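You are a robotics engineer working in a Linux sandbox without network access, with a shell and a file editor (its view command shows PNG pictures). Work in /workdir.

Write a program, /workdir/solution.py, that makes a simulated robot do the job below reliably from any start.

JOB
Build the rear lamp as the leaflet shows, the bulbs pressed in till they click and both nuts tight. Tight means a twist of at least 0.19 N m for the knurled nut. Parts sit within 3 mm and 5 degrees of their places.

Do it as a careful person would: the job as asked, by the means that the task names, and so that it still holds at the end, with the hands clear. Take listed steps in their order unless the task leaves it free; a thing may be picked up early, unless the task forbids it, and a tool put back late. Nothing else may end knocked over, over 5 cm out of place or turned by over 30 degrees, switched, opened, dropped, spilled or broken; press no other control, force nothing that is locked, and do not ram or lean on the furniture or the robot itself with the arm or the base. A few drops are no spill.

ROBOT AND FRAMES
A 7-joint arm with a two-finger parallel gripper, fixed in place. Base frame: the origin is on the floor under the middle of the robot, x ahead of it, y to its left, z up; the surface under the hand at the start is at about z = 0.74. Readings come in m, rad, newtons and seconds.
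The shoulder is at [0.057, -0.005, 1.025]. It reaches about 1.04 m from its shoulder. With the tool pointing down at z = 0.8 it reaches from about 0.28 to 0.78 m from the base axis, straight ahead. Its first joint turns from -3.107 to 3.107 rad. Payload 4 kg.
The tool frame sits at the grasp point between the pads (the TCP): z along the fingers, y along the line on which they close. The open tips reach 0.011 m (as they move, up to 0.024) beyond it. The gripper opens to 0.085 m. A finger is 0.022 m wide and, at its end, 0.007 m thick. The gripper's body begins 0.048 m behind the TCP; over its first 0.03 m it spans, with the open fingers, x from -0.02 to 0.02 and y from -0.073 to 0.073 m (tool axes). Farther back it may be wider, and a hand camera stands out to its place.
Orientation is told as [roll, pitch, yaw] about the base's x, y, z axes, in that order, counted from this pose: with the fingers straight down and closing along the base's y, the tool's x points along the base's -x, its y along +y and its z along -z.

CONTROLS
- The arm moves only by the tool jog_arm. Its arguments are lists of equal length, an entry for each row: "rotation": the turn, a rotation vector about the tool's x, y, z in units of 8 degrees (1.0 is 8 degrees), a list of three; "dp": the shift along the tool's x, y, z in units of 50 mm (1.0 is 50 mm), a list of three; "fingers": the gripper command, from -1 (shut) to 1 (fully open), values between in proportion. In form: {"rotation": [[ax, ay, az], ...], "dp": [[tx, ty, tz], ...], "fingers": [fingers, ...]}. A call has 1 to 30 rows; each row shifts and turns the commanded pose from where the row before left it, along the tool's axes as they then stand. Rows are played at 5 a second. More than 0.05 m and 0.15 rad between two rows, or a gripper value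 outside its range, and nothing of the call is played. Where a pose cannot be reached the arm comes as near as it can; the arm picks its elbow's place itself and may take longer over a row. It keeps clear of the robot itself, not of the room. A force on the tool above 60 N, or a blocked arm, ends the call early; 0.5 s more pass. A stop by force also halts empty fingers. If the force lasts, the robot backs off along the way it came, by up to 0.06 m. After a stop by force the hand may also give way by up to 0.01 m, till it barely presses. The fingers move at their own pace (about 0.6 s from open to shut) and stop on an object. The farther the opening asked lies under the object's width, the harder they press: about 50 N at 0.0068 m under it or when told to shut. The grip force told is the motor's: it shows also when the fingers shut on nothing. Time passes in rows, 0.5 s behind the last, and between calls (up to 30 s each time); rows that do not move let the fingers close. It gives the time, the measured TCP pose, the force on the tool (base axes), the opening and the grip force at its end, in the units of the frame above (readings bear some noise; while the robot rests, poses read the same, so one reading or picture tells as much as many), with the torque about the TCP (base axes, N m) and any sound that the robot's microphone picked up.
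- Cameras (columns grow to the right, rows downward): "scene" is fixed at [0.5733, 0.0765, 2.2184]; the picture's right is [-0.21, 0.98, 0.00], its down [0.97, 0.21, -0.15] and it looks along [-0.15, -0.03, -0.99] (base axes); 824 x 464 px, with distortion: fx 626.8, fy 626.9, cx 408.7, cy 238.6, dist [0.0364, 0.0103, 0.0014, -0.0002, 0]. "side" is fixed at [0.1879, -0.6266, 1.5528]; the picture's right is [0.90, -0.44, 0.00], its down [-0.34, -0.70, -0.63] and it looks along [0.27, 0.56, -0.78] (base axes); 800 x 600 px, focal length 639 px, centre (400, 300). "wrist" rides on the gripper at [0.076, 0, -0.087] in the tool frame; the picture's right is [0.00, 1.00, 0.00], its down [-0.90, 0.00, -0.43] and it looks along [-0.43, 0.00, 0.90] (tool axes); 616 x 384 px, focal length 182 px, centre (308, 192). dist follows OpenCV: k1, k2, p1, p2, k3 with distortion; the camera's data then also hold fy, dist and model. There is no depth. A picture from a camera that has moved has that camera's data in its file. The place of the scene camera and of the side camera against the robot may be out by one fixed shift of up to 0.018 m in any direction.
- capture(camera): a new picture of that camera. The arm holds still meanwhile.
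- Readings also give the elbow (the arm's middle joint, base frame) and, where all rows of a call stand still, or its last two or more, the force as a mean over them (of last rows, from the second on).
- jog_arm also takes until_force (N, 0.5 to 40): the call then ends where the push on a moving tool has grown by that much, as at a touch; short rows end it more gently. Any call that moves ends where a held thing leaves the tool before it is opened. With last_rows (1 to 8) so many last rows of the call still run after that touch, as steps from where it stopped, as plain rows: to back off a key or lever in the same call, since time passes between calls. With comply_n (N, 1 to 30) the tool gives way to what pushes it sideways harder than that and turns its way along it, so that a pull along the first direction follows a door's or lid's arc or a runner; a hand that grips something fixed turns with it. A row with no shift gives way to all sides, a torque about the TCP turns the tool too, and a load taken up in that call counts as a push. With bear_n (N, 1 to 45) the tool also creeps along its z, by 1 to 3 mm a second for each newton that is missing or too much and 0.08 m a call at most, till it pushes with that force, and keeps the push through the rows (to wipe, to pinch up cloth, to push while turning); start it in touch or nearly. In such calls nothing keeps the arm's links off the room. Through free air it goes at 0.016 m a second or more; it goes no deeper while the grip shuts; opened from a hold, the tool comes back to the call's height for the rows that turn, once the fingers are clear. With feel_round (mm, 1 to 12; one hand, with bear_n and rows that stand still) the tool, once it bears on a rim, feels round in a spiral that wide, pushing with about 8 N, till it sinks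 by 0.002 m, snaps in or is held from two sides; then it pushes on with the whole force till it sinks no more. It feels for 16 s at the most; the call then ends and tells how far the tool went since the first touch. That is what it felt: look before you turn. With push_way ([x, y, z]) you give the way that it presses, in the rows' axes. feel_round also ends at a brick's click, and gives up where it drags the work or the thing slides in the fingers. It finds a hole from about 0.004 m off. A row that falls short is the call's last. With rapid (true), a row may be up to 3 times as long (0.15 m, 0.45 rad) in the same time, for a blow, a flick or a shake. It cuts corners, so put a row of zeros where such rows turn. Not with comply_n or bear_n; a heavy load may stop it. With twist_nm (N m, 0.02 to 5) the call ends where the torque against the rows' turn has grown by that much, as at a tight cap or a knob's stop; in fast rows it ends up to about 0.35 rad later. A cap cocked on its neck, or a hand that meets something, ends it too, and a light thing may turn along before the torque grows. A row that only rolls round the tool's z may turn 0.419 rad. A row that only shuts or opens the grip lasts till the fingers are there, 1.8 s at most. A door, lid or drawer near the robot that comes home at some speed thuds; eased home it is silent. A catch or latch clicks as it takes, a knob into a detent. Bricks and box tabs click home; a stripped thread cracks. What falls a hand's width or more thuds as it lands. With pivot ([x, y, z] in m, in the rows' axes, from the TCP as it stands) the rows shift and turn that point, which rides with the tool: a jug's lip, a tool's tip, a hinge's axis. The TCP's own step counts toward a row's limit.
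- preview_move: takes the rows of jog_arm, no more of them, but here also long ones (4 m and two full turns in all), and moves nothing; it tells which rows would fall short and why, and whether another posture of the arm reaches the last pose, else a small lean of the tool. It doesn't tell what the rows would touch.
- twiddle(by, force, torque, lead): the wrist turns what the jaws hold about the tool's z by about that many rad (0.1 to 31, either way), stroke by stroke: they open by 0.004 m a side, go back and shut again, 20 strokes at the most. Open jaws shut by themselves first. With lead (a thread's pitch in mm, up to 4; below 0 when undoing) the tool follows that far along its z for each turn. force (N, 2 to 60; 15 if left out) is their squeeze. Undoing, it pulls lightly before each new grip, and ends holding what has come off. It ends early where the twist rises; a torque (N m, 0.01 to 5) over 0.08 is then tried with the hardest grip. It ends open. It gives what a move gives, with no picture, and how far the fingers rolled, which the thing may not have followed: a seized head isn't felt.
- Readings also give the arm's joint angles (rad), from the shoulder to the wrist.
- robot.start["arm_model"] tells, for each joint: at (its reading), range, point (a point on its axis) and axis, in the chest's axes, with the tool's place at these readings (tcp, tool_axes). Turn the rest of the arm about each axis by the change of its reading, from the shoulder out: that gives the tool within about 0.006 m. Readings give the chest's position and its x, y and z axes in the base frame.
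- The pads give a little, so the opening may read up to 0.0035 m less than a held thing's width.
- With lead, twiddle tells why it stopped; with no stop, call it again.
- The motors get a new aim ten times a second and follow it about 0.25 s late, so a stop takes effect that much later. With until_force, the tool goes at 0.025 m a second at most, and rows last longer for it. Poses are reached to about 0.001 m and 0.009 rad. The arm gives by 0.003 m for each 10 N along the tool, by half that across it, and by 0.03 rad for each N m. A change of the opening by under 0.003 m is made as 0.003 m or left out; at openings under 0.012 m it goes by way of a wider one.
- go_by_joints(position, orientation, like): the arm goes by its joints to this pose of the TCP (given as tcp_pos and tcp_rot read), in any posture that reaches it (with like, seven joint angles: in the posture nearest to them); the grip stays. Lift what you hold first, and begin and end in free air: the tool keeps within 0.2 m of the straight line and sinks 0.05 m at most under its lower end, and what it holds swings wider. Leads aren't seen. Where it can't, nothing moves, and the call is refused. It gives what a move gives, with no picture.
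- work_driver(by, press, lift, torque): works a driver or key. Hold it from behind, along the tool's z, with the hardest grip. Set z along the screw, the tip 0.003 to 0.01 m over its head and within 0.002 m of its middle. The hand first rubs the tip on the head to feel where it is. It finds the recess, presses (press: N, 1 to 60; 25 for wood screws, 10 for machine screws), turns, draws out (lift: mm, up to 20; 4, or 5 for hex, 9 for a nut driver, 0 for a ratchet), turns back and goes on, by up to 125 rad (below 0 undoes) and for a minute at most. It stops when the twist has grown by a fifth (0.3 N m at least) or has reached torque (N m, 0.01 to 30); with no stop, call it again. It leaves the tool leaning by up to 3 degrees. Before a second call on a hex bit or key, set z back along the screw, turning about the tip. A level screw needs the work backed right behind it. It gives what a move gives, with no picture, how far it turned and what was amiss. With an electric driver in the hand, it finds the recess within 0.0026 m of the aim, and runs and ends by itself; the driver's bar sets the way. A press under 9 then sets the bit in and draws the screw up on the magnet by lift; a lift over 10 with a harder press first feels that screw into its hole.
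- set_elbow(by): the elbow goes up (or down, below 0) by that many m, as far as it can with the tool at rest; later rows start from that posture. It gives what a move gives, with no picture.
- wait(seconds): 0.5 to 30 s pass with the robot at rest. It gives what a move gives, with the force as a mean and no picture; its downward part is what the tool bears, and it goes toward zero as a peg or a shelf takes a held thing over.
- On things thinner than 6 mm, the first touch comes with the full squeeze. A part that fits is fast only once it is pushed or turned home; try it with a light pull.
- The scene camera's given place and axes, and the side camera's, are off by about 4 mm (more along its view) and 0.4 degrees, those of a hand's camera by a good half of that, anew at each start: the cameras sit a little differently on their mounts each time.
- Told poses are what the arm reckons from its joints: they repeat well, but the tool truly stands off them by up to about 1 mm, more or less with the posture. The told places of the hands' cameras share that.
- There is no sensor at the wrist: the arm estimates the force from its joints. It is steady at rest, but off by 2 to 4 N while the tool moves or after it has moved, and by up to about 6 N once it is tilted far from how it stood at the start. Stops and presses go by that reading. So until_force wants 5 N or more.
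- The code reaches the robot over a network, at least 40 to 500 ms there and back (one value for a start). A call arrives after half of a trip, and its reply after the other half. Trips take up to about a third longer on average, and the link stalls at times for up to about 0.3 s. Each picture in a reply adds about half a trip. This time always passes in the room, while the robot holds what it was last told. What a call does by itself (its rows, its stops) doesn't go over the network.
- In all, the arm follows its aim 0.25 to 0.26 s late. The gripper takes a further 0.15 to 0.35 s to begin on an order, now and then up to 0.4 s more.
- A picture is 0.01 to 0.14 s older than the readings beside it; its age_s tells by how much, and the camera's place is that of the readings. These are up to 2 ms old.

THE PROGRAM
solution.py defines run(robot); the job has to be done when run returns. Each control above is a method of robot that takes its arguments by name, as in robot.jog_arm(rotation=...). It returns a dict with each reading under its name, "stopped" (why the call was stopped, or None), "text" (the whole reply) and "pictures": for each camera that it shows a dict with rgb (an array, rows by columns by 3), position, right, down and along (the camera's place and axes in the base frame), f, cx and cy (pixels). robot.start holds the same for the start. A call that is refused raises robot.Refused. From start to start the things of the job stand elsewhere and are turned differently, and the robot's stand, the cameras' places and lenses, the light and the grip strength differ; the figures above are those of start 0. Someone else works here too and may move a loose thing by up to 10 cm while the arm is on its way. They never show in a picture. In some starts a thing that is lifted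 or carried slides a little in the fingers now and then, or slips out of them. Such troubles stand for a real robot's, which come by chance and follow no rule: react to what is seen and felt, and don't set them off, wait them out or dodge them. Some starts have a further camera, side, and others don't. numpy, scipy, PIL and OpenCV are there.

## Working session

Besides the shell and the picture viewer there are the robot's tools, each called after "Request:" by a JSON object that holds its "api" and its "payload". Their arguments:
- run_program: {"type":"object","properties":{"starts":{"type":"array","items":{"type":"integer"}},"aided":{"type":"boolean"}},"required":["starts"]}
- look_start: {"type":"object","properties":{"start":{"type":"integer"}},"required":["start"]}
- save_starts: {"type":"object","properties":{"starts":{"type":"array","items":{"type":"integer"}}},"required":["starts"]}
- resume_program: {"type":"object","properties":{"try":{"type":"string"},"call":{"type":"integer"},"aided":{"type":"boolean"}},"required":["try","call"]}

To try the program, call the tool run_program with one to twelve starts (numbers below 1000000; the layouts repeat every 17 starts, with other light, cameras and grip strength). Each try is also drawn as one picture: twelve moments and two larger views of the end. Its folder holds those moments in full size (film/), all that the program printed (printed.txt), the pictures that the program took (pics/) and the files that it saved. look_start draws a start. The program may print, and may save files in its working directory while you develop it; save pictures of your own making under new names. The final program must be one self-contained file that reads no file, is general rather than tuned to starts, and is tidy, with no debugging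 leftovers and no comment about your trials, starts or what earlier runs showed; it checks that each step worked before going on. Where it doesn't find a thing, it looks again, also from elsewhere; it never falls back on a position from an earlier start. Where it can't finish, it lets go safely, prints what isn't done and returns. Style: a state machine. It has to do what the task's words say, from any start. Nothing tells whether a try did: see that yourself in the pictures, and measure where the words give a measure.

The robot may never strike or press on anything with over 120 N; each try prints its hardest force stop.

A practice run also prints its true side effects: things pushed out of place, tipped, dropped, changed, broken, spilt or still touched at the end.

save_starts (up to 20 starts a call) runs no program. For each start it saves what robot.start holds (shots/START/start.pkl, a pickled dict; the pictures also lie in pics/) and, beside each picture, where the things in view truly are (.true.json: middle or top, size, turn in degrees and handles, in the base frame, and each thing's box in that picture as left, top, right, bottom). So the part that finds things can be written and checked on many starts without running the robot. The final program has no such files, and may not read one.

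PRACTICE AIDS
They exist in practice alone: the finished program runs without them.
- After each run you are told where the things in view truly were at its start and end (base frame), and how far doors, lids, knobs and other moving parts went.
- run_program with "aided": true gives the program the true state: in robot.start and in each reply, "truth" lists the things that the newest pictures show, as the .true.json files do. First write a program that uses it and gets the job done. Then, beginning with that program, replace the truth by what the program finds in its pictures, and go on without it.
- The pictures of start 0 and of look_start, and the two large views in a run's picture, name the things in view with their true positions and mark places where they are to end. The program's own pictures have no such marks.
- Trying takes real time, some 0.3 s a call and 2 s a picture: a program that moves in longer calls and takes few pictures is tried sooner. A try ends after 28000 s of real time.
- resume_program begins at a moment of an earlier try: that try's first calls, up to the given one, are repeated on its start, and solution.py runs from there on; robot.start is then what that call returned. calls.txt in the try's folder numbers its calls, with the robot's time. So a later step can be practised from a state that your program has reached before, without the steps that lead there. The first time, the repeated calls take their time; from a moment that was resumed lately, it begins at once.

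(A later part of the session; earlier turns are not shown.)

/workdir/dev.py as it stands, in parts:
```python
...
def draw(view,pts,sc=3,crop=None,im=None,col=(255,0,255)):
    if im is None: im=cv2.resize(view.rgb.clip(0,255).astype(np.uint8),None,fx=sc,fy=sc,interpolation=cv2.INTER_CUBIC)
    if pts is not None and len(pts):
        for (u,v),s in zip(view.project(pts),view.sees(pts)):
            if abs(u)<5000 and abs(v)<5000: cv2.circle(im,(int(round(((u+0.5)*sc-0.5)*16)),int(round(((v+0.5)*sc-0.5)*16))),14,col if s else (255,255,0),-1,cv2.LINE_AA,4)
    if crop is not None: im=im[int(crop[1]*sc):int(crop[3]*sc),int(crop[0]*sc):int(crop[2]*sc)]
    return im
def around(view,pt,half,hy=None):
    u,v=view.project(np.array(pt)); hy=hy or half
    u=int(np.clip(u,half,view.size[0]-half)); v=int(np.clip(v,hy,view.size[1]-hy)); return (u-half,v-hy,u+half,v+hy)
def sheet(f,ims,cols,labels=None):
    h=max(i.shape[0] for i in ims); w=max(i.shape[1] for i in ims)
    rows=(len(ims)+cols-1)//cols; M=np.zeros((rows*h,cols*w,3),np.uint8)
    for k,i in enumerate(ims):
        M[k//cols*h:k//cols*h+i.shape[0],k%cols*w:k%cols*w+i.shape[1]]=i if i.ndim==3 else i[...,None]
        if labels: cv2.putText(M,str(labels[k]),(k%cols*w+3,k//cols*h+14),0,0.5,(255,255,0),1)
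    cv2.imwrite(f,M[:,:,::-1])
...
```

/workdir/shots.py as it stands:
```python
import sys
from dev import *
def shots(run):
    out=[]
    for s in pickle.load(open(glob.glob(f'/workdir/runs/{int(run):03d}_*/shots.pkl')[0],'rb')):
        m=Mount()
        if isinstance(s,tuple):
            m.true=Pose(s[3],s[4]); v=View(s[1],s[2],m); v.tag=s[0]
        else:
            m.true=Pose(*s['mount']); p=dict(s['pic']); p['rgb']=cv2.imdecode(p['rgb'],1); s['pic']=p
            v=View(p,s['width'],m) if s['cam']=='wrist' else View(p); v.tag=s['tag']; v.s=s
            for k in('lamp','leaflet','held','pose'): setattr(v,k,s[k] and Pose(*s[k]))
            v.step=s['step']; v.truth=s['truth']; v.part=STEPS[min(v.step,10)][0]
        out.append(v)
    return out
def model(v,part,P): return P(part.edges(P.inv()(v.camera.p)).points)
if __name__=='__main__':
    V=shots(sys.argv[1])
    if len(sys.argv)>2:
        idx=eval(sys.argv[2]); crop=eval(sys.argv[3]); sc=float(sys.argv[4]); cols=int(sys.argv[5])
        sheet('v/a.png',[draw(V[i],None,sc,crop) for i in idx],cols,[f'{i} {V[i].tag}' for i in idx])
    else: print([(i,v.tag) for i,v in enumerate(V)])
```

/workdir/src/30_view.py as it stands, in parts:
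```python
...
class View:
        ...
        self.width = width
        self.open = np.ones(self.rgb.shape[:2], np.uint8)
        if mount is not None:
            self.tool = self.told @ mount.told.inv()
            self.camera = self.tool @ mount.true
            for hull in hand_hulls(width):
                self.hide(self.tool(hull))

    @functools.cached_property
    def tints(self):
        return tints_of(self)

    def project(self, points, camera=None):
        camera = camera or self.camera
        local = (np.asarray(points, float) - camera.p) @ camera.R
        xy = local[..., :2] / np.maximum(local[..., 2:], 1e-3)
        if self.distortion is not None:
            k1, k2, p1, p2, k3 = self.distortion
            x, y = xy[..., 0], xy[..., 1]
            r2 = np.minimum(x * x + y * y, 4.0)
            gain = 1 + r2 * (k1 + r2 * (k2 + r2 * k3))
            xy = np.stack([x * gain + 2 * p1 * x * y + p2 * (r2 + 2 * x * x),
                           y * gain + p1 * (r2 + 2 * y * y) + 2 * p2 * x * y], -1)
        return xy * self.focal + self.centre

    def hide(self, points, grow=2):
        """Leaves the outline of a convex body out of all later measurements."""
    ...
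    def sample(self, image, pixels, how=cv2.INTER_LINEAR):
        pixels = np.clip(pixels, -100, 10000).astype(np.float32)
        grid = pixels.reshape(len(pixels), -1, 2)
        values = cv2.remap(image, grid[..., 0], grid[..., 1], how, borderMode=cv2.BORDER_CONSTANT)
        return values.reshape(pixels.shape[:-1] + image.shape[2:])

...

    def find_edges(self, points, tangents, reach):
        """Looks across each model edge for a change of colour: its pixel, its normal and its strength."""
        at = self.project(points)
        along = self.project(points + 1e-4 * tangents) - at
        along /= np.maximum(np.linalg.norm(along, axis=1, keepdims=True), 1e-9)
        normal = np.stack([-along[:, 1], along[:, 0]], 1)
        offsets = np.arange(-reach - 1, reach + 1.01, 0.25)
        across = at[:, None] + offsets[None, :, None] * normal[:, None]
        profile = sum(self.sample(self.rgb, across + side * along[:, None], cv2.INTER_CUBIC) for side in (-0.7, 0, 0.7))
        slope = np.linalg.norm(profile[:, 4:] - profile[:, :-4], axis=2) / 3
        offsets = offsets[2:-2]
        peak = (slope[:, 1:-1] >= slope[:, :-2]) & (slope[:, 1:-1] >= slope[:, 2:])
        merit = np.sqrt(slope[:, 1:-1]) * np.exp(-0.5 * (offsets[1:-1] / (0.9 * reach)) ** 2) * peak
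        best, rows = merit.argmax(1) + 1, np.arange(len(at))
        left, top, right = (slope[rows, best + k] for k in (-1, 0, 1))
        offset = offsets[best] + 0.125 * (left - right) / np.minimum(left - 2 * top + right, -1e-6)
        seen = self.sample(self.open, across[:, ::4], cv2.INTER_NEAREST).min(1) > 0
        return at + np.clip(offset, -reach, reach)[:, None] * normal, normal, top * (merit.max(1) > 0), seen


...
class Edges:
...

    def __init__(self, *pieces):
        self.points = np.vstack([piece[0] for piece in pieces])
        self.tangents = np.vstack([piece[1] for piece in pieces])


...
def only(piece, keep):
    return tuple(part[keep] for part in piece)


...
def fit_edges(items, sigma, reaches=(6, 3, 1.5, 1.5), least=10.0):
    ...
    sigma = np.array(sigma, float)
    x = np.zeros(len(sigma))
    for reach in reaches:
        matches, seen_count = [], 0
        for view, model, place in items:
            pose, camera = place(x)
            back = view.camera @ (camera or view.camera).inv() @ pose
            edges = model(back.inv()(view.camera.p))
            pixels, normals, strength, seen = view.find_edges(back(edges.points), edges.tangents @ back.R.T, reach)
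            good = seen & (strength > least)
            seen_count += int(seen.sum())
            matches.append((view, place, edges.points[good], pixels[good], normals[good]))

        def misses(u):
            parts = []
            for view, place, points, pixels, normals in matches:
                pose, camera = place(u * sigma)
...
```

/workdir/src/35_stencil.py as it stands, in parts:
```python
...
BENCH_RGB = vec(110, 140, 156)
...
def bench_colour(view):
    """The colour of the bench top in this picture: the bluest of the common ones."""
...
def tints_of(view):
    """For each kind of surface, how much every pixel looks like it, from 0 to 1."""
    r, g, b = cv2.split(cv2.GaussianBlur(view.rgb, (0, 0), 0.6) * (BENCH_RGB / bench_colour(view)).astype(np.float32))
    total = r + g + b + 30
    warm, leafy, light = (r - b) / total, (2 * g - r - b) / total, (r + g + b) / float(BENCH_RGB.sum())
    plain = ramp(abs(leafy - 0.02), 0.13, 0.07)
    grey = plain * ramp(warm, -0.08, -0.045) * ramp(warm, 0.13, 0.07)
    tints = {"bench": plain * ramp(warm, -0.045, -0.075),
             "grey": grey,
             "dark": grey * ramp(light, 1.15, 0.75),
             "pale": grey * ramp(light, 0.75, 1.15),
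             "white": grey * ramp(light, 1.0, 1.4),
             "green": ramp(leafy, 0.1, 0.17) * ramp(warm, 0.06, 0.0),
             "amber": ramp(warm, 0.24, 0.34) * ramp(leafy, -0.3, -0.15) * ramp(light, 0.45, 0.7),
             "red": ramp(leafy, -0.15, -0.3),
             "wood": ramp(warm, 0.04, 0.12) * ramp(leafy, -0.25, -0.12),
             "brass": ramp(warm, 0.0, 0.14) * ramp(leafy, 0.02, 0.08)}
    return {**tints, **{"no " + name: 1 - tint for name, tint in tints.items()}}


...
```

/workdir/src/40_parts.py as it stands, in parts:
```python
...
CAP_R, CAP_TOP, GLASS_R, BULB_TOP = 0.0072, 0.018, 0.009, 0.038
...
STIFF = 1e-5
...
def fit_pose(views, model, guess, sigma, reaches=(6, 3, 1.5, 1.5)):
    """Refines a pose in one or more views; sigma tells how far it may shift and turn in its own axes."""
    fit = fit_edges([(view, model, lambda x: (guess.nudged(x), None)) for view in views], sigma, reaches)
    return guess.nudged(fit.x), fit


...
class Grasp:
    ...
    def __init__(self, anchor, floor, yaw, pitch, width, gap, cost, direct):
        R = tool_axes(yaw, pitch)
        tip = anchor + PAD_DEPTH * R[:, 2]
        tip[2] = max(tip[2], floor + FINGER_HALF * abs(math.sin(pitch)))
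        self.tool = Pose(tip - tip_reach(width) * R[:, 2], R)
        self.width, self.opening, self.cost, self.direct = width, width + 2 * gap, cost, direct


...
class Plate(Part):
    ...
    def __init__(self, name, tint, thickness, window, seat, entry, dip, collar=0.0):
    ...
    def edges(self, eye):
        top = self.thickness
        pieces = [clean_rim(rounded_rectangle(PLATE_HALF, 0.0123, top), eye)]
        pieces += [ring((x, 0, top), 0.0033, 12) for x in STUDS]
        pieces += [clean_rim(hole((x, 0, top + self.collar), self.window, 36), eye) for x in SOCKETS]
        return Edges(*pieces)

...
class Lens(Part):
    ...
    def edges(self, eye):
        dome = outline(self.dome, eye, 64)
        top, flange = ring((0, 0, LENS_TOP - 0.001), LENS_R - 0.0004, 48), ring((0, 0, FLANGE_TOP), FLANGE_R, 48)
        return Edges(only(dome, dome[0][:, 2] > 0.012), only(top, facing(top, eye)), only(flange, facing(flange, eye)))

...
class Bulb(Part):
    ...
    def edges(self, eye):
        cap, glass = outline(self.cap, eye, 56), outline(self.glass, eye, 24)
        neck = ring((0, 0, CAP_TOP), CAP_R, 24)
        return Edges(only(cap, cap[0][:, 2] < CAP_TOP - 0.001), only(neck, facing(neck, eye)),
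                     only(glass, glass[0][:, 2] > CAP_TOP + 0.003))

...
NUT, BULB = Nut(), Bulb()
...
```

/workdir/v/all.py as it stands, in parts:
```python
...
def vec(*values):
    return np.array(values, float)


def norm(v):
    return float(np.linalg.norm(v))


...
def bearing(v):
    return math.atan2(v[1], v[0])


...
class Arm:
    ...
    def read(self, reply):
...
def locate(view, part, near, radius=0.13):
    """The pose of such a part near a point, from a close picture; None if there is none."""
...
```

View /workdir/v/a.png

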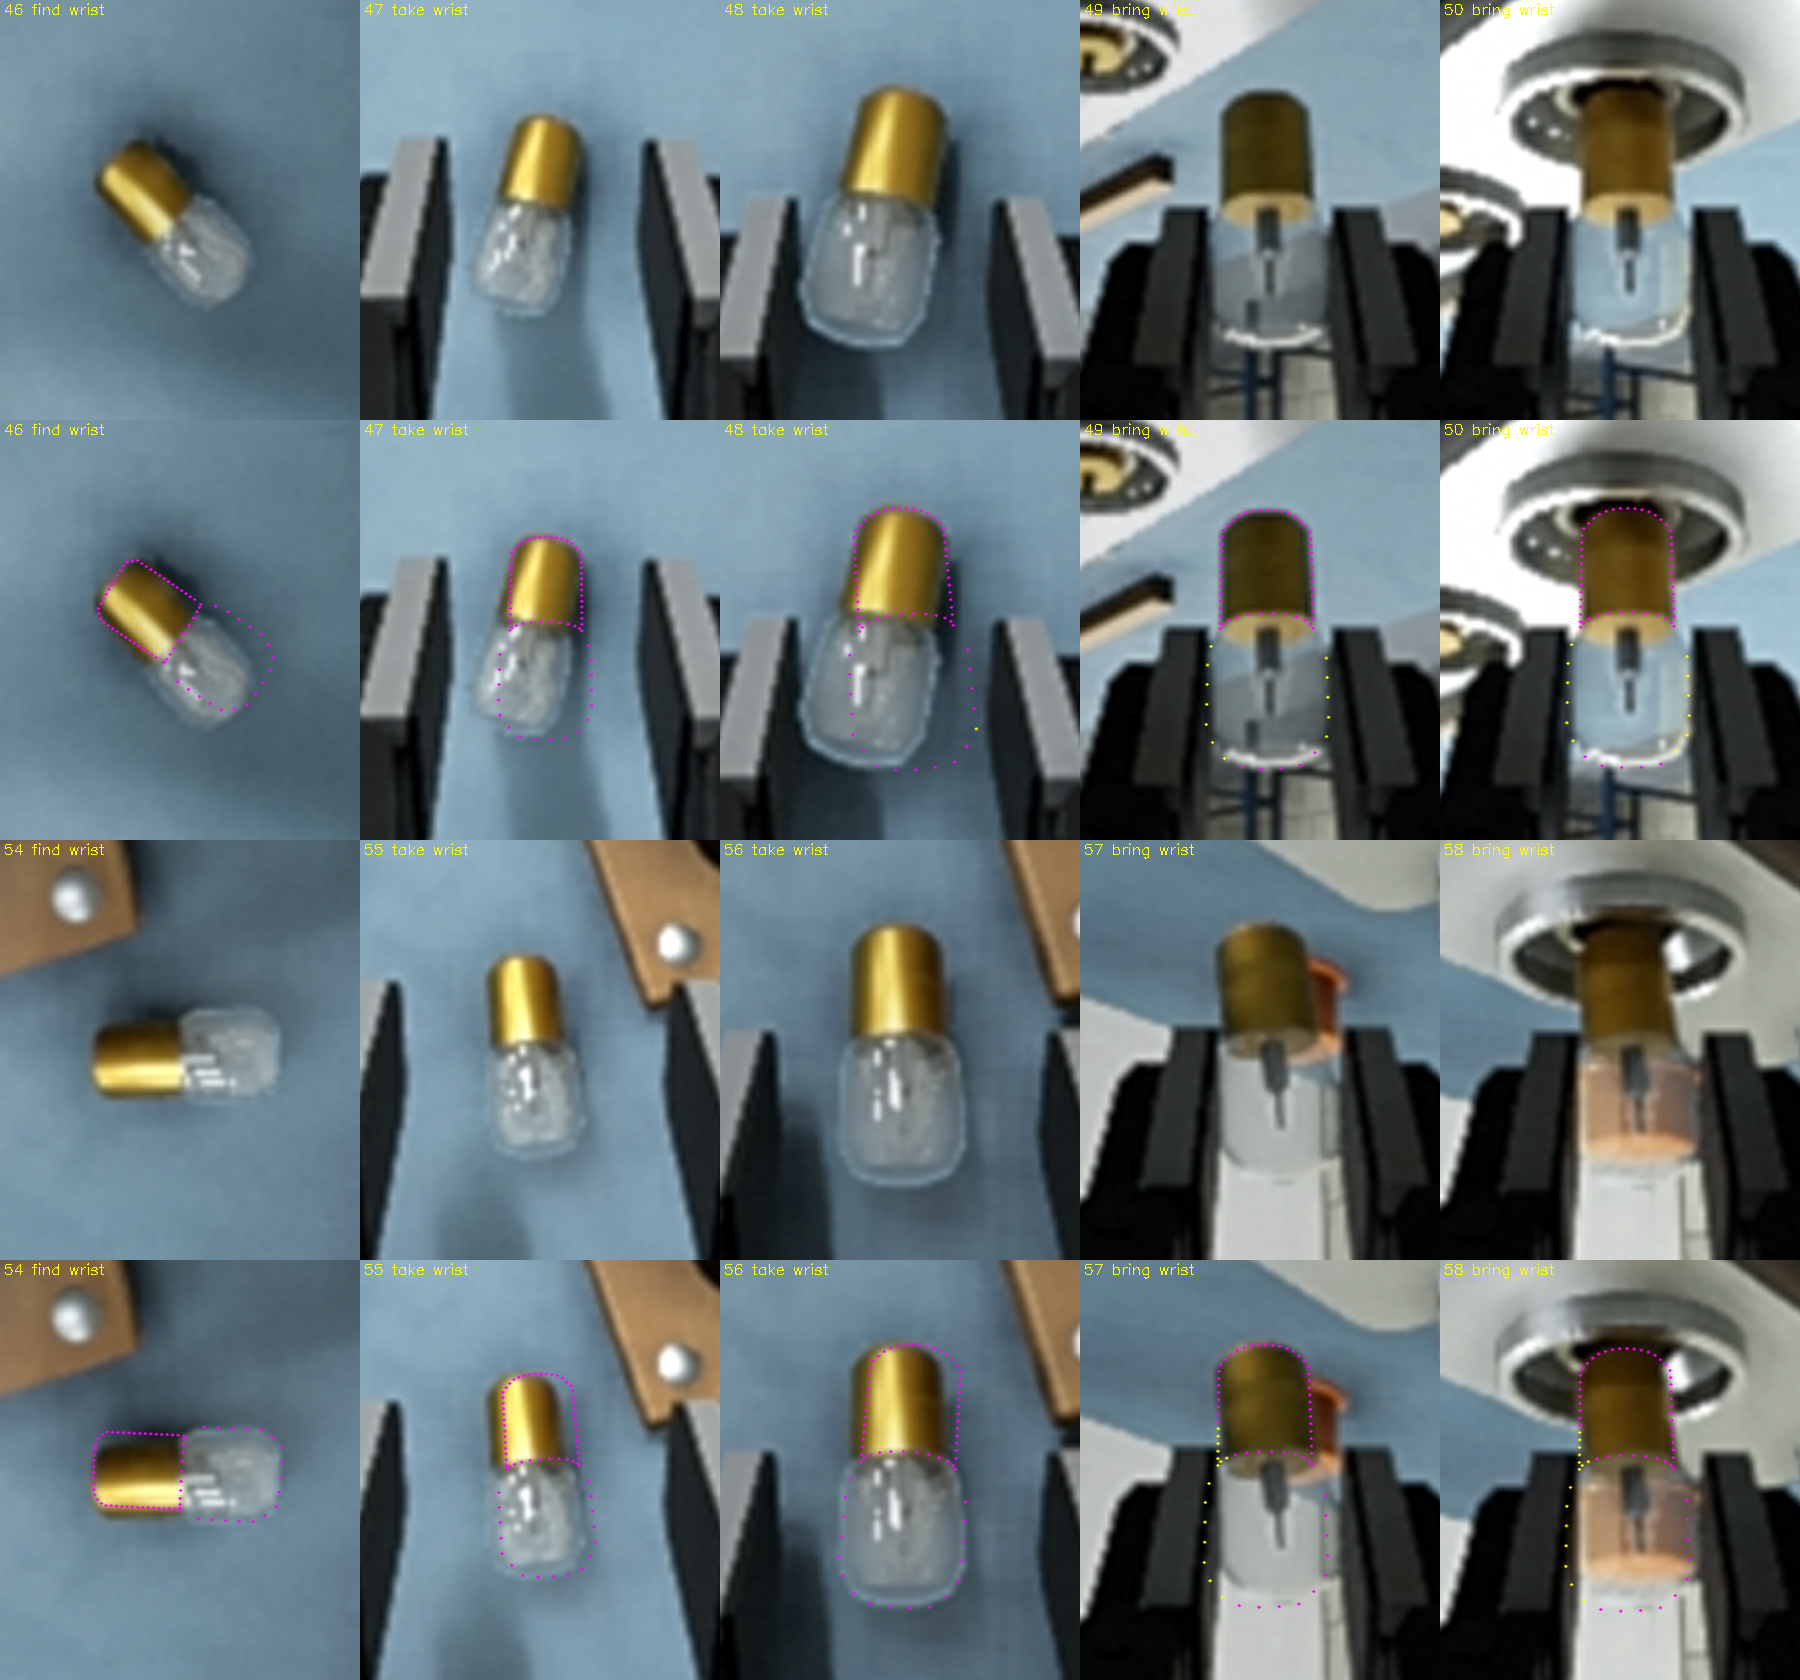

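```bash
cd /workdir; python3 - <<'EOF'
p='/workdir/src/30_view.py'; s=open(p).read()
s=s.replace('''    def project(self, points, camera=None):''','''    @functools.cached_property
    def vivid(self):
        """The picture with a further channel that sets warm colours off against all others, lit or not."""
        r, _, b = cv2.split(self.rgb * self.gains)
        return np.dstack([0.5 * self.rgb, 110 * np.tanh((r - b - 15) / 35)])

    @functools.cached_property
    def gains(self):
        return (BENCH_RGB / bench_colour(self)).astype(np.float32)

    def project(self, points, camera=None):''')
s=s.replace('def find_edges(self, points, tangents, reach):','def find_edges(self, points, tangents, reach, vivid):')
s=s.replace('''        profile = sum(self.sample(self.rgb, across''','''        image = self.vivid if vivid else self.rgb
        profile = sum(self.sample(image, across''')
s=s.replace('''    def __init__(self, *pieces):
''','''    def __init__(self, *pieces, vivid=False):
        self.vivid = vivid
''')
s=s.replace('edges.tangents @ back.R.T, reach)','edges.tangents @ back.R.T, reach, edges.vivid)')
open(p,'w').write(s)
p='/workdir/src/35_stencil.py'; s=open(p).read()
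s=s.replace('* (BENCH_RGB / bench_colour(view)).astype(np.float32))','* view.gains)')
open(p,'w').write(s)
p='/workdir/src/40_parts.py'; s=open(p).read()
s=s.replace('only(glass, glass[0][:, 2] > CAP_TOP + 0.003))','only(glass, glass[0][:, 2] > CAP_TOP + 0.003), vivid=True)')
open(p,'w').write(s)
EOF
cat > t15.py <<'EOF'
from shots import *
V=shots(15); ims=[];lab=[]
for i,v in enumerate(V):
    if v.part is not BULB or v.s['cam']!='wrist' or v.tag.split()[0] not in('find','take'): continue
    t=min([t for t in v.truth if 'bulb' in t['name']],key=lambda t:norm(vec(*t['centre'])-V[i+1].pose.p))
    P=locate(v,BULB,vec(*t['centre']),0.04)
    if P is None: print(i,None); continue
    P,f=fit_pose([v],BULB.edges,P,BULB.play,(3,1.5,1.5))
    print(i,(P((0,0,0.019))-t['centre'])*1000,round(math.degrees(bearing(P.R[:,2]))),t['yaw'],round(f.share,2),f.count)
    ims.append(draw(v,model(v,BULB,P),4,around(v,P((0,0,0.019)),36,42))); lab.append(i)
for i,v in enumerate(V):
    if v.part is BULB and v.tag.startswith('bring'):
        t=min([t for t in v.truth if 'bulb' in t['name']],key=lambda t:norm(vec(*t['centre'])-v.tool.p))
        P,f=fit_pose([v],BULB.edges,v.tool@v.held,(0.0003,0.002,0.003,0.1,0.01,STIFF),(6,3,1.5,1.5))
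        print(i,(P((0,0,0.019))-t['centre'])*1000,round(math.degrees(P.tilt)),t['tilt'],round(f.share,2),f.count,f.x*1000)
        ims.append(draw(v,model(v,BULB,P),4,around(v,P((0,0,0.019)),36,42))); lab.append(i)
sheet('v/a.png',ims,7,lab)
EOF
python3 t15.py
```

```text
28 [-0.3564 -1.5942 -0.2516] -160 82.0 0.74 52
31 [-0.0284 -1.1913 -0.808 ] -163 82.0 0.88 60
32 [ 0.6438 -0.703  -0.7963] -164 82.0 0.89 59
33 [ 0.3605 -0.1276 -0.3615] -127 118.0 0.88 61
34 [-0.0488 -1.3552 -0.5818] -124 118.0 0.76 53
35 [-0.4749 -1.0174 -0.3943] -128 118.0 0.86 59
41 [-0.2204 -0.7083 -0.556 ] -57 -168.0 0.69 49
44 [ 0.2366 -1.0437 -0.9717] -56 -168.0 0.83 58
45 [-0.3011 -0.6963 -0.4764] -54 -168.0 0.93 63
46 [-0.0726 -0.3134 -0.4688] -115 131.0 0.8 56
47 [-0.3117 -1.9976 -0.5128] -115 131.0 0.8 53
48 [ 0.019  -1.5004 -0.5982] -114 132.0 0.78 49
54 [ 0.4413 -1.3134 -0.5673] -101 144.0 0.86 60
55 [ 0.9118 -2.1937 -0.501 ] -96 144.0 0.7 49
56 [-0.238  -1.8216 -0.6454] -102 144.0 0.9 62
36 [ 0.8893 -0.9442 -0.3394] 0 2 0.78 36 [ 0.0342 -0.2824 -1.8741 -2.2804 -0.9107  0.    ]
37 [ 1.508  -2.1876 -0.9077] 1 1 1.0 45 [ -0.0031  -0.1833  -0.3777 -12.7586   0.703   -0.    ]
49 [-0.2077 -0.8124  2.5153] 0 2 0.44 19 [ 0.0054 -0.2919 -0.951  -3.0486 -0.2206  0.    ]
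50 [ 1.0634 -1.4032 -0.7179] 1 1 0.96 47 [  0.0033  -0.1538  -0.2721 -11.2127   0.981   -0.    ]
57 [ 0.2278 -0.4853 -1.165 ] 3 6 0.78 38 [ -0.0069  -2.4815  -1.6376 -57.8616  -0.4008  -0.    ]
58 [ 0.2807  0.1601 -0.4272] 5 5 0.84 41 [ -0.0087  -0.6762  -0.3959 -87.0769  -0.5178   0.    ]
```

View /workdir/v/a.png

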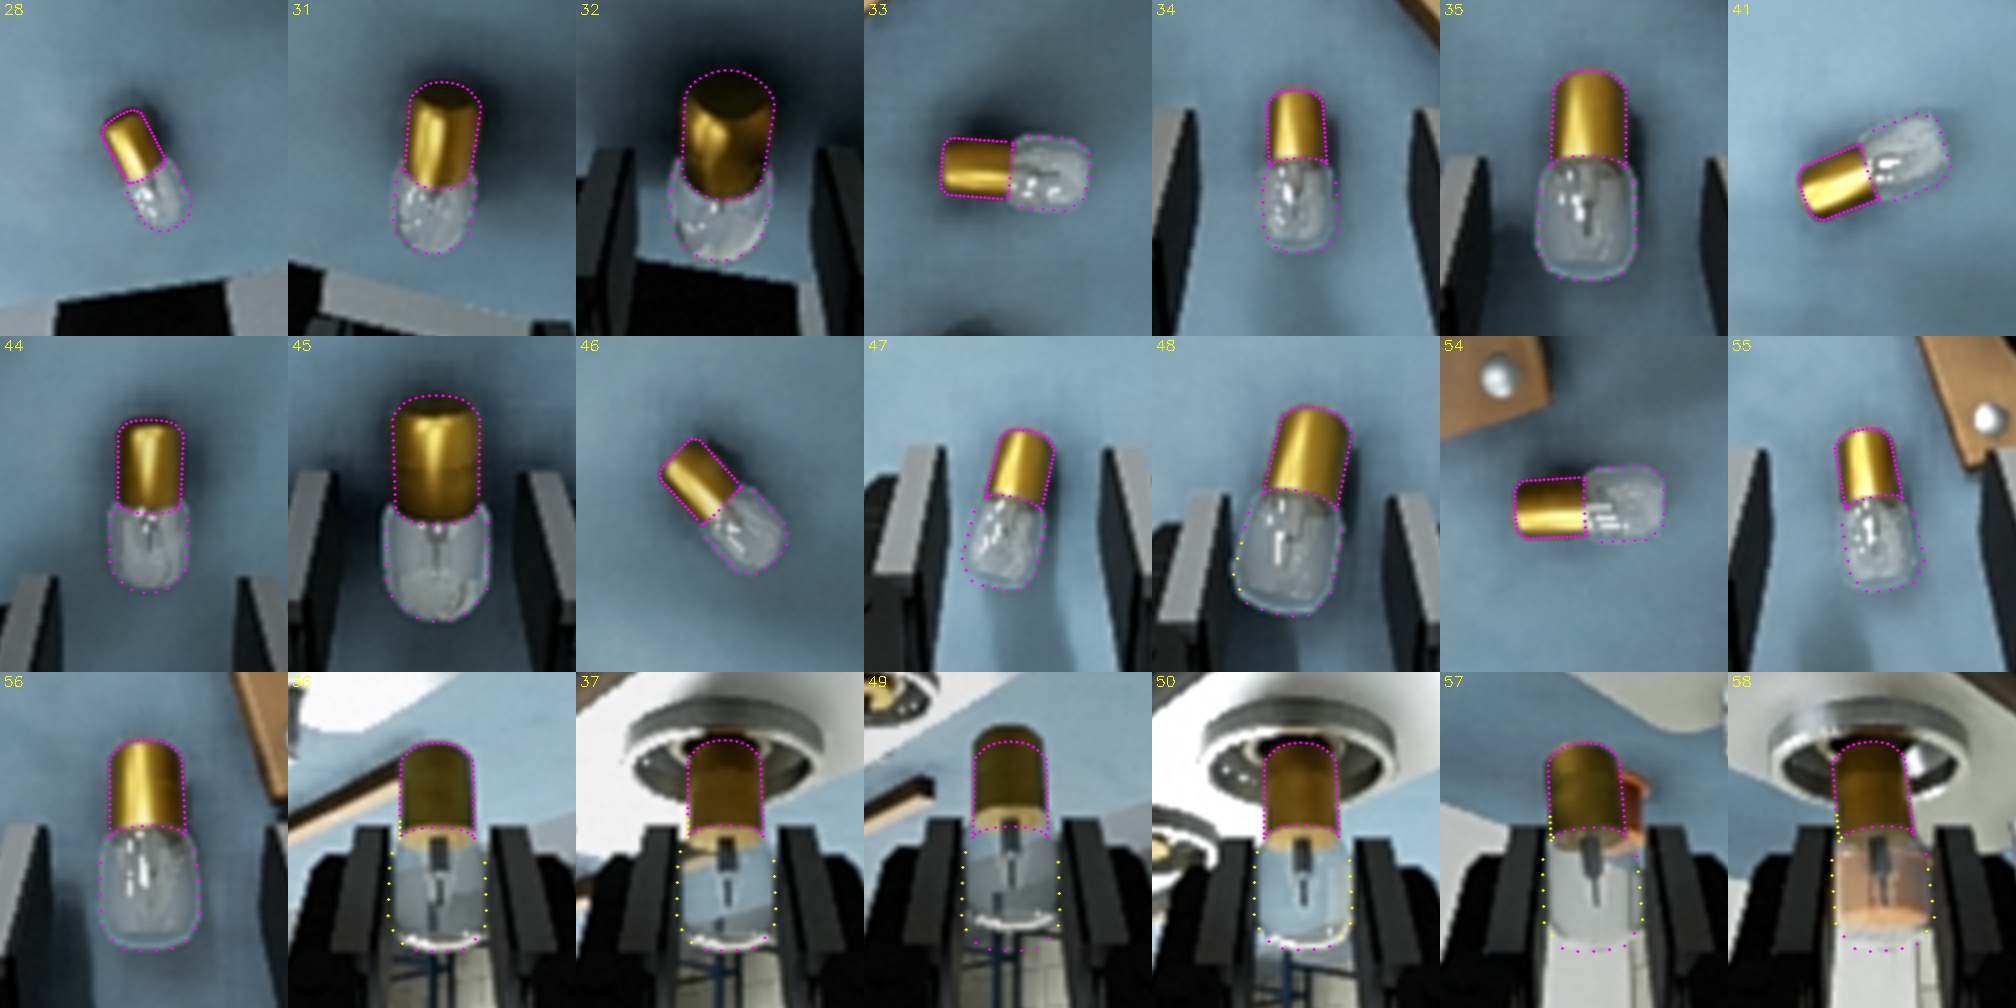

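```bash
cd /workdir; ls; wc -l src/*.py hooks.py; cat build.sh; cat src/00_head.py src/10_geometry.py src/20_arm.py
```

```text
__pycache__
build.sh
dev.py
exp
hooks.py
lib.py
mont.py
pics
runs
shots
shots.py
solution.py
src
start0
t1.py
t10.py
t11.py
t12.py
t13.py
t14.py
t15.py
t2.py
t3.py
t4.py
t5.py
t6.py
t7.py
t8.py
t9.py
v
    9 src/00_head.py
  101 src/10_geometry.py
  226 src/20_arm.py
  204 src/30_view.py
   94 src/35_stencil.py
  311 src/40_parts.py
  119 src/50_bench.py
  501 src/60_job.py
   58 hooks.py
 1623 total
#!/bin/bash
# build.sh extra... : concatenates src/*.py and the extra files into solution.py
cd /workdir; cat src/*.py "$@" > solution.py; python3 -m py_compile solution.py
"""Builds the rear lamp: gasket, reflector, bulbs, lenses, bezel, nuts."""
import copy
import functools
import math

import cv2
import numpy as np
from scipy.spatial.transform import Rotation

# ---------------------------------------------------------------- geometry

UP = np.array([0.0, 0.0, 1.0])
TOOL_DOWN = np.diag([-1.0, 1.0, -1.0])


def vec(*values):
    return np.array(values, float)


def norm(v):
    return float(np.linalg.norm(v))


def unit(v):
    return np.asarray(v, float) / max(norm(v), 1e-12)


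def flat(v):
    return vec(v[0], v[1], 0.0)


def heading(angle):
    return vec(math.cos(angle), math.sin(angle), 0.0)


def bearing(v):
    return math.atan2(v[1], v[0])


def wrap(angle):
    return (angle + math.pi) % (2 * math.pi) - math.pi


def turn(rotvec):
    """Rotation matrix of a rotation vector."""
    return cv2.Rodrigues(np.asarray(rotvec, float).reshape(3, 1))[0]


def turn_of(matrix):
    """Rotation vector of a rotation matrix."""
    return Rotation.from_matrix(matrix).as_rotvec()


def swing(a, b):
    """The smallest rotation vector that takes direction a to direction b."""
    axis = np.cross(a, b)
    return unit(axis) * math.atan2(norm(axis), float(np.dot(a, b)))


def box_corners(xs, ys, zs):
    return np.array([(x, y, z) for x in xs for y in ys for z in zs], float)


class Pose:
    """A rigid frame: origin p, axes in the columns of R."""

    def __init__(self, p=(0.0, 0.0, 0.0), R=None):
        self.p = np.array(p, float)
        self.R = np.eye(3) if R is None else np.array(R, float)

    def __matmul__(self, other):
        return Pose(self.p + self.R @ other.p, self.R @ other.R)

    def __call__(self, points):
        return np.asarray(points, float) @ self.R.T + self.p

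    def inv(self):
        return Pose(-self.R.T @ self.p, self.R.T)

    def shifted(self, by):
        return Pose(self.p + by, self.R)

    def raised(self, by):
        return self.shifted(UP * by)

    def at_height(self, z):
        return self.raised(z - self.p[2])

    def nudged(self, x):
        """Shifted by x[:3] and turned by x[3:], both in its own axes."""
        return self @ Pose(x[:3], turn(x[3:6]))

    @property
    def yaw(self):
        return bearing(self.R[:, 0])

    @property
    def tilt(self):
        return math.acos(min(1.0, abs(self.R[2, 2])))


def upright(p, yaw=0.0):
    return Pose(p, turn(UP * yaw))


def tool_axes(yaw, pitch=0.0, roll=0.0):
    """Tool axes; a positive pitch points the fingers towards the heading yaw, with the camera below."""
    return turn(UP * yaw) @ turn([roll, 0, 0]) @ turn([0, -pitch, 0]) @ TOOL_DOWN


# ---------------------------------------------------------------- the arm

OPEN = 0.085
ROW_SHIFT, ROW_TURN, MAX_ROWS = 0.05, math.radians(8), 30


def tip_reach(width):
    """How far the finger tips stand beyond the TCP at this opening."""
    return math.sqrt(0.0571 ** 2 - (width / 2 - 0.0049) ** 2) - 0.0327


class Trouble(Exception):
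    """A step did not work; the state machine decides what to do about it."""


class Kinematics:
    """The arm's joints, from the model that the robot gives."""

    def __init__(self, start):
        model = start["arm_model"]
        chest = Pose(start["chest position"], np.array(start["chest axes"]).T)
        self.at = np.array(model["at"])
        self.low, self.high = np.array(model["range"]).T
        self.points = chest(model["point"])
        self.axes = np.array([unit(chest.R @ a) for a in model["axis"]])
        self.tool = chest @ Pose(model["tcp"], Rotation.from_matrix(np.array(model["tool_axes"]).T).as_matrix())
        self.shoulder = vec(*self.points[0, :2], self.points[1, 2])
        self.upper = norm(self.points[3] - self.points[1])
        self.fore = norm(self.points[5] - self.points[3])
        self.hand = norm(self.tool.p - self.points[5])

    def forward(self, q):
        """The tool's pose, and each joint's point and axis."""
        R, p = np.eye(3), np.zeros(3)
        points, axes = np.empty((7, 3)), np.empty((7, 3))
        for i in range(7):
            points[i], axes[i] = R @ self.points[i] + p, R @ self.axes[i]
            R = R @ turn(self.axes[i] * (q[i] - self.at[i]))
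            p = points[i] - R @ self.points[i]
        return Pose(p, R) @ self.tool, points, axes

    def slack(self, pose):
        """How much farther the wrist could stretch at this pose, in m."""
        return self.upper + self.fore - norm(pose.p - self.hand * pose.R[:, 2] - self.shoulder)

    def solve(self, pose, q, keep_elbow_up=False):
        """The joint angles next to q that reach the pose, limits aside; None if there are none."""
        q = np.array(q, float)
        for _ in range(40):
            now, points, axes = self.forward(q)
            error = np.r_[pose.p - now.p, 0.3 * turn_of(pose.R @ now.R.T)]
            if norm(error) < 3e-4:
                return q
            J = np.vstack([np.cross(axes, now.p - points).T, 0.3 * axes.T])
            if keep_elbow_up:
                J[:, 2] = 0
            step = J.T @ np.linalg.solve(J @ J.T + 1e-4 * np.eye(6), error)
            q += step * min(1.0, 0.4 / max(np.abs(step).max(), 1e-9))
        return None

    def posture(self, pose):
        """The elbow-up joint angles for a pose; None if it is out of reach."""
        wrist = pose.p - self.hand * pose.R[:, 2] - self.shoulder
        a, b, c = self.upper, self.fore, norm(wrist)
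        if not 0.25 < c < a + b - 0.002:
            return None
        lift = math.acos(wrist[2] / c) - math.acos((a * a + c * c - b * b) / (2 * a * c))
        bend = math.pi - math.acos((a * a + b * b - c * c) / (2 * a * b))
        q = vec(bearing(wrist), lift, 0, bend, 0, 0, 0)
        straight, _, axes = self.forward(q)
        ahead, side = straight.R[:, 2], axes[5]
        q[5] = norm(swing(ahead, pose.R[:, 2]))
        q[4] = swing(side, unit(np.cross(ahead, pose.R[:, 2]))) @ axes[4]
        bent, _, axes = self.forward(q)
        q[6] = turn_of(pose.R @ bent.R.T) @ axes[6]
        return self.solve(pose, q, keep_elbow_up=True)

    def margin(self, q):
        """The least distance of any joint from its ends, in rad."""
        return -1.0 if q is None else float(np.minimum(q - self.low, self.high - q).min())

    def ease(self, pose):
        """Above 0 where the pose is well within reach and away from a straight wrist; 1 is ample."""
        q = self.posture(pose)
        if q is None:
            return -1.0
        return min(1.0, (self.slack(pose) - 0.008) / 0.04, (self.margin(q) - 0.15) / 0.35, (abs(q[5]) - 0.3) / 0.3)

    def follow(self, path, q):
        """The least joint margin along a path of poses."""
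        least = math.inf
        for pose in path:
            q = self.solve(pose, q)
            if q is None:
                return -1.0
            least = min(least, self.margin(q))
        return least


def line(a, b, shift=0.04, extra_turns=0, least_rows=1):
    """Poses from a to b, a row apart; the lean and the turn about the vertical change evenly."""
    leans = [swing(-UP, pose.R[:, 2]) for pose in (a, b)]
    yaws = [bearing((turn(-lean) @ pose.R @ TOOL_DOWN)[:, 0]) for lean, pose in zip(leans, (a, b))]
    spin = wrap(yaws[1] - yaws[0]) + 2 * math.pi * extra_turns
    rows = max(least_rows, math.ceil(norm(b.p - a.p) / shift), math.ceil((abs(spin) + norm(leans[1] - leans[0])) / 0.12))
    return [Pose(a.p + (b.p - a.p) * t,
                 turn(leans[0] + (leans[1] - leans[0]) * t) @ turn(UP * (yaws[0] + spin * t)) @ TOOL_DOWN)
            for t in np.arange(1, rows + 1) / rows]


def arc(a, b, centre, dip, extra_turns):
    """Poses from a to b that swing round a vertical axis, drawn in towards it by dip on the way."""
    start, end = flat(a.p - centre), flat(b.p - centre)
    sweep = wrap(bearing(end) - bearing(start))
    length = math.hypot(max(norm(start), norm(end)) * sweep, abs(norm(end) - norm(start)) + math.pi * dip)
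    poses = line(a, b, 0.03, extra_turns, math.ceil(length / 0.035))
    for k, pose in enumerate(poses, 1):
        t = k / len(poses)
        radius = norm(start) + (norm(end) - norm(start)) * t
        radius = max(radius - dip * math.sin(math.pi * t), min(radius, 0.42))
        pose.p[:2] = (centre + radius * heading(bearing(start) + sweep * t))[:2]
    return poses


class Arm:
    """Moves the tool to poses in the base frame and keeps the last readings."""

    def __init__(self, robot):
        self.robot = robot
        self.kin = Kinematics(robot.start)
        self.opening = robot.start["width"]
        self.load_width = None
        self.heard = ""
        self.read(robot.start)
        self.aim = self.pose

    def read(self, reply):
        self.reply = reply
        self.pose = Pose(reply["tcp_pos"], Rotation.from_euler("xyz", reply["tcp_rot"]).as_matrix() @ TOOL_DOWN)
        self.joints = np.array(reply["joint angles"])
        self.width = reply["width"]
        self.force = np.array(reply.get("mean force", reply["wrist_force"]))
        self.stopped = reply["stopped"] or ""
        self.heard += str(reply.get("heard") or "")
        if self.load_width and not self.grips(self.load_width):
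            self.load_width = None
            raise Trouble("the part left the fingers")

    def grips(self, width):
        return abs(self.width - width) < 0.006 and self.reply["gripper_force"] > 4

    def call(self, name, **arguments):
        """Runs a control that leaves the aim where the tool ends."""
        try:
            self.read(getattr(self.robot, name)(**arguments))
        except self.robot.Refused as refusal:
            raise Trouble(f"{name} was refused: {refusal}") from None
        finally:
            self.aim = self.pose

    def play(self, path, **options):
        """Plays poses as rows; False if the robot stopped early."""
        fingers = float(np.clip(2 * self.opening / OPEN - 1, -1, 1))
        for first in range(0, len(path), MAX_ROWS):
            rows = path[first:first + MAX_ROWS]
            steps = [a.inv() @ b for a, b in zip([self.aim] + rows, rows)]
            self.call("jog_arm", rotation=[(turn_of(step.R) / ROW_TURN).tolist() for step in steps],
                      dp=[(step.p / ROW_SHIFT).tolist() for step in steps], fingers=[fingers] * len(steps), **options)
            aim = rows[-1]
            if self.stopped:
                aim = Pose(self.pose.p, min(rows, key=lambda row: norm(row.p - self.pose.p)).R)
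            if norm(turn_of(aim.R.T @ self.pose.R)) < 0.03 and norm(aim.p - self.pose.p) < 0.025:
                self.aim = aim
            if self.stopped:
                return False
        return True

    def miss(self, goal, lever=0.1):
        """How far the tool is from a goal; turns count by their effect at the lever's length."""
        return norm(goal.p - self.pose.p) + lever * norm(turn_of(goal.R @ self.pose.R.T))

    def move(self, goal, shift=0.04, **options):
        """A straight move; False if it was stopped."""
        return self.play(line(self.aim, goal, shift), **options)

    def feel(self, height, shift, force=6.0):
        """Goes straight down to a height of the TCP; False if it touched something before."""
        return self.move(self.aim.at_height(height), shift, until_force=force)

    def settle(self, goal, lever=0.03, within=0.0006, tries=4):
        """Takes out what is left between the measured pose and a goal close by."""
        for _ in range(tries):
            if self.miss(goal, lever) < within:
                break
            shift, spin = goal.p - self.pose.p, turn_of(goal.R @ self.pose.R.T)
            path = line(self.aim, Pose(self.aim.p + 0.7 * shift, turn(0.7 * spin) @ self.aim.R))
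            self.play(path + path[-1:])
        self.aim = Pose(self.pose.p, self.aim.R)

    def grip(self, opening):
        if opening > self.width:
            self.load_width = None
        if opening != self.opening:
            self.opening = opening
            self.play([self.aim])

    def rest(self):
        self.play([self.aim] * 2)

    def repose(self, goal):
        """Goes by the joints to a pose high above the bench, with the elbow up."""
        posture = self.kin.posture(goal)
        if self.kin.margin(posture) <= 0:
            raise Trouble("a pose is out of reach")
        angles = Rotation.from_matrix(goal.R @ TOOL_DOWN).as_euler("xyz")
        self.call("go_by_joints", position=goal.p.tolist(), orientation=angles.tolist(), like=posture.tolist())

    def hulls(self):
        """Convex pieces that together hold the whole arm."""
        _, joints, _ = self.kin.forward(self.joints)
        ball = np.array([unit(p) for p in box_corners((-1, 0, 1), (-1, 0, 1), (-1, 0, 1))])
        chain = [(self.kin.shoulder - UP * 0.3, 0.13), (self.kin.shoulder, 0.08), (joints[3], 0.08), (joints[5], 0.07),
                 (self.pose((0.02, 0, -0.15)), 0.085), (self.pose((0, 0, -0.03)), 0.08)]
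        return [np.vstack([a + ra * ball, b + rb * ball]) for (a, ra), (b, rb) in zip(chain, chain[1:])]
```

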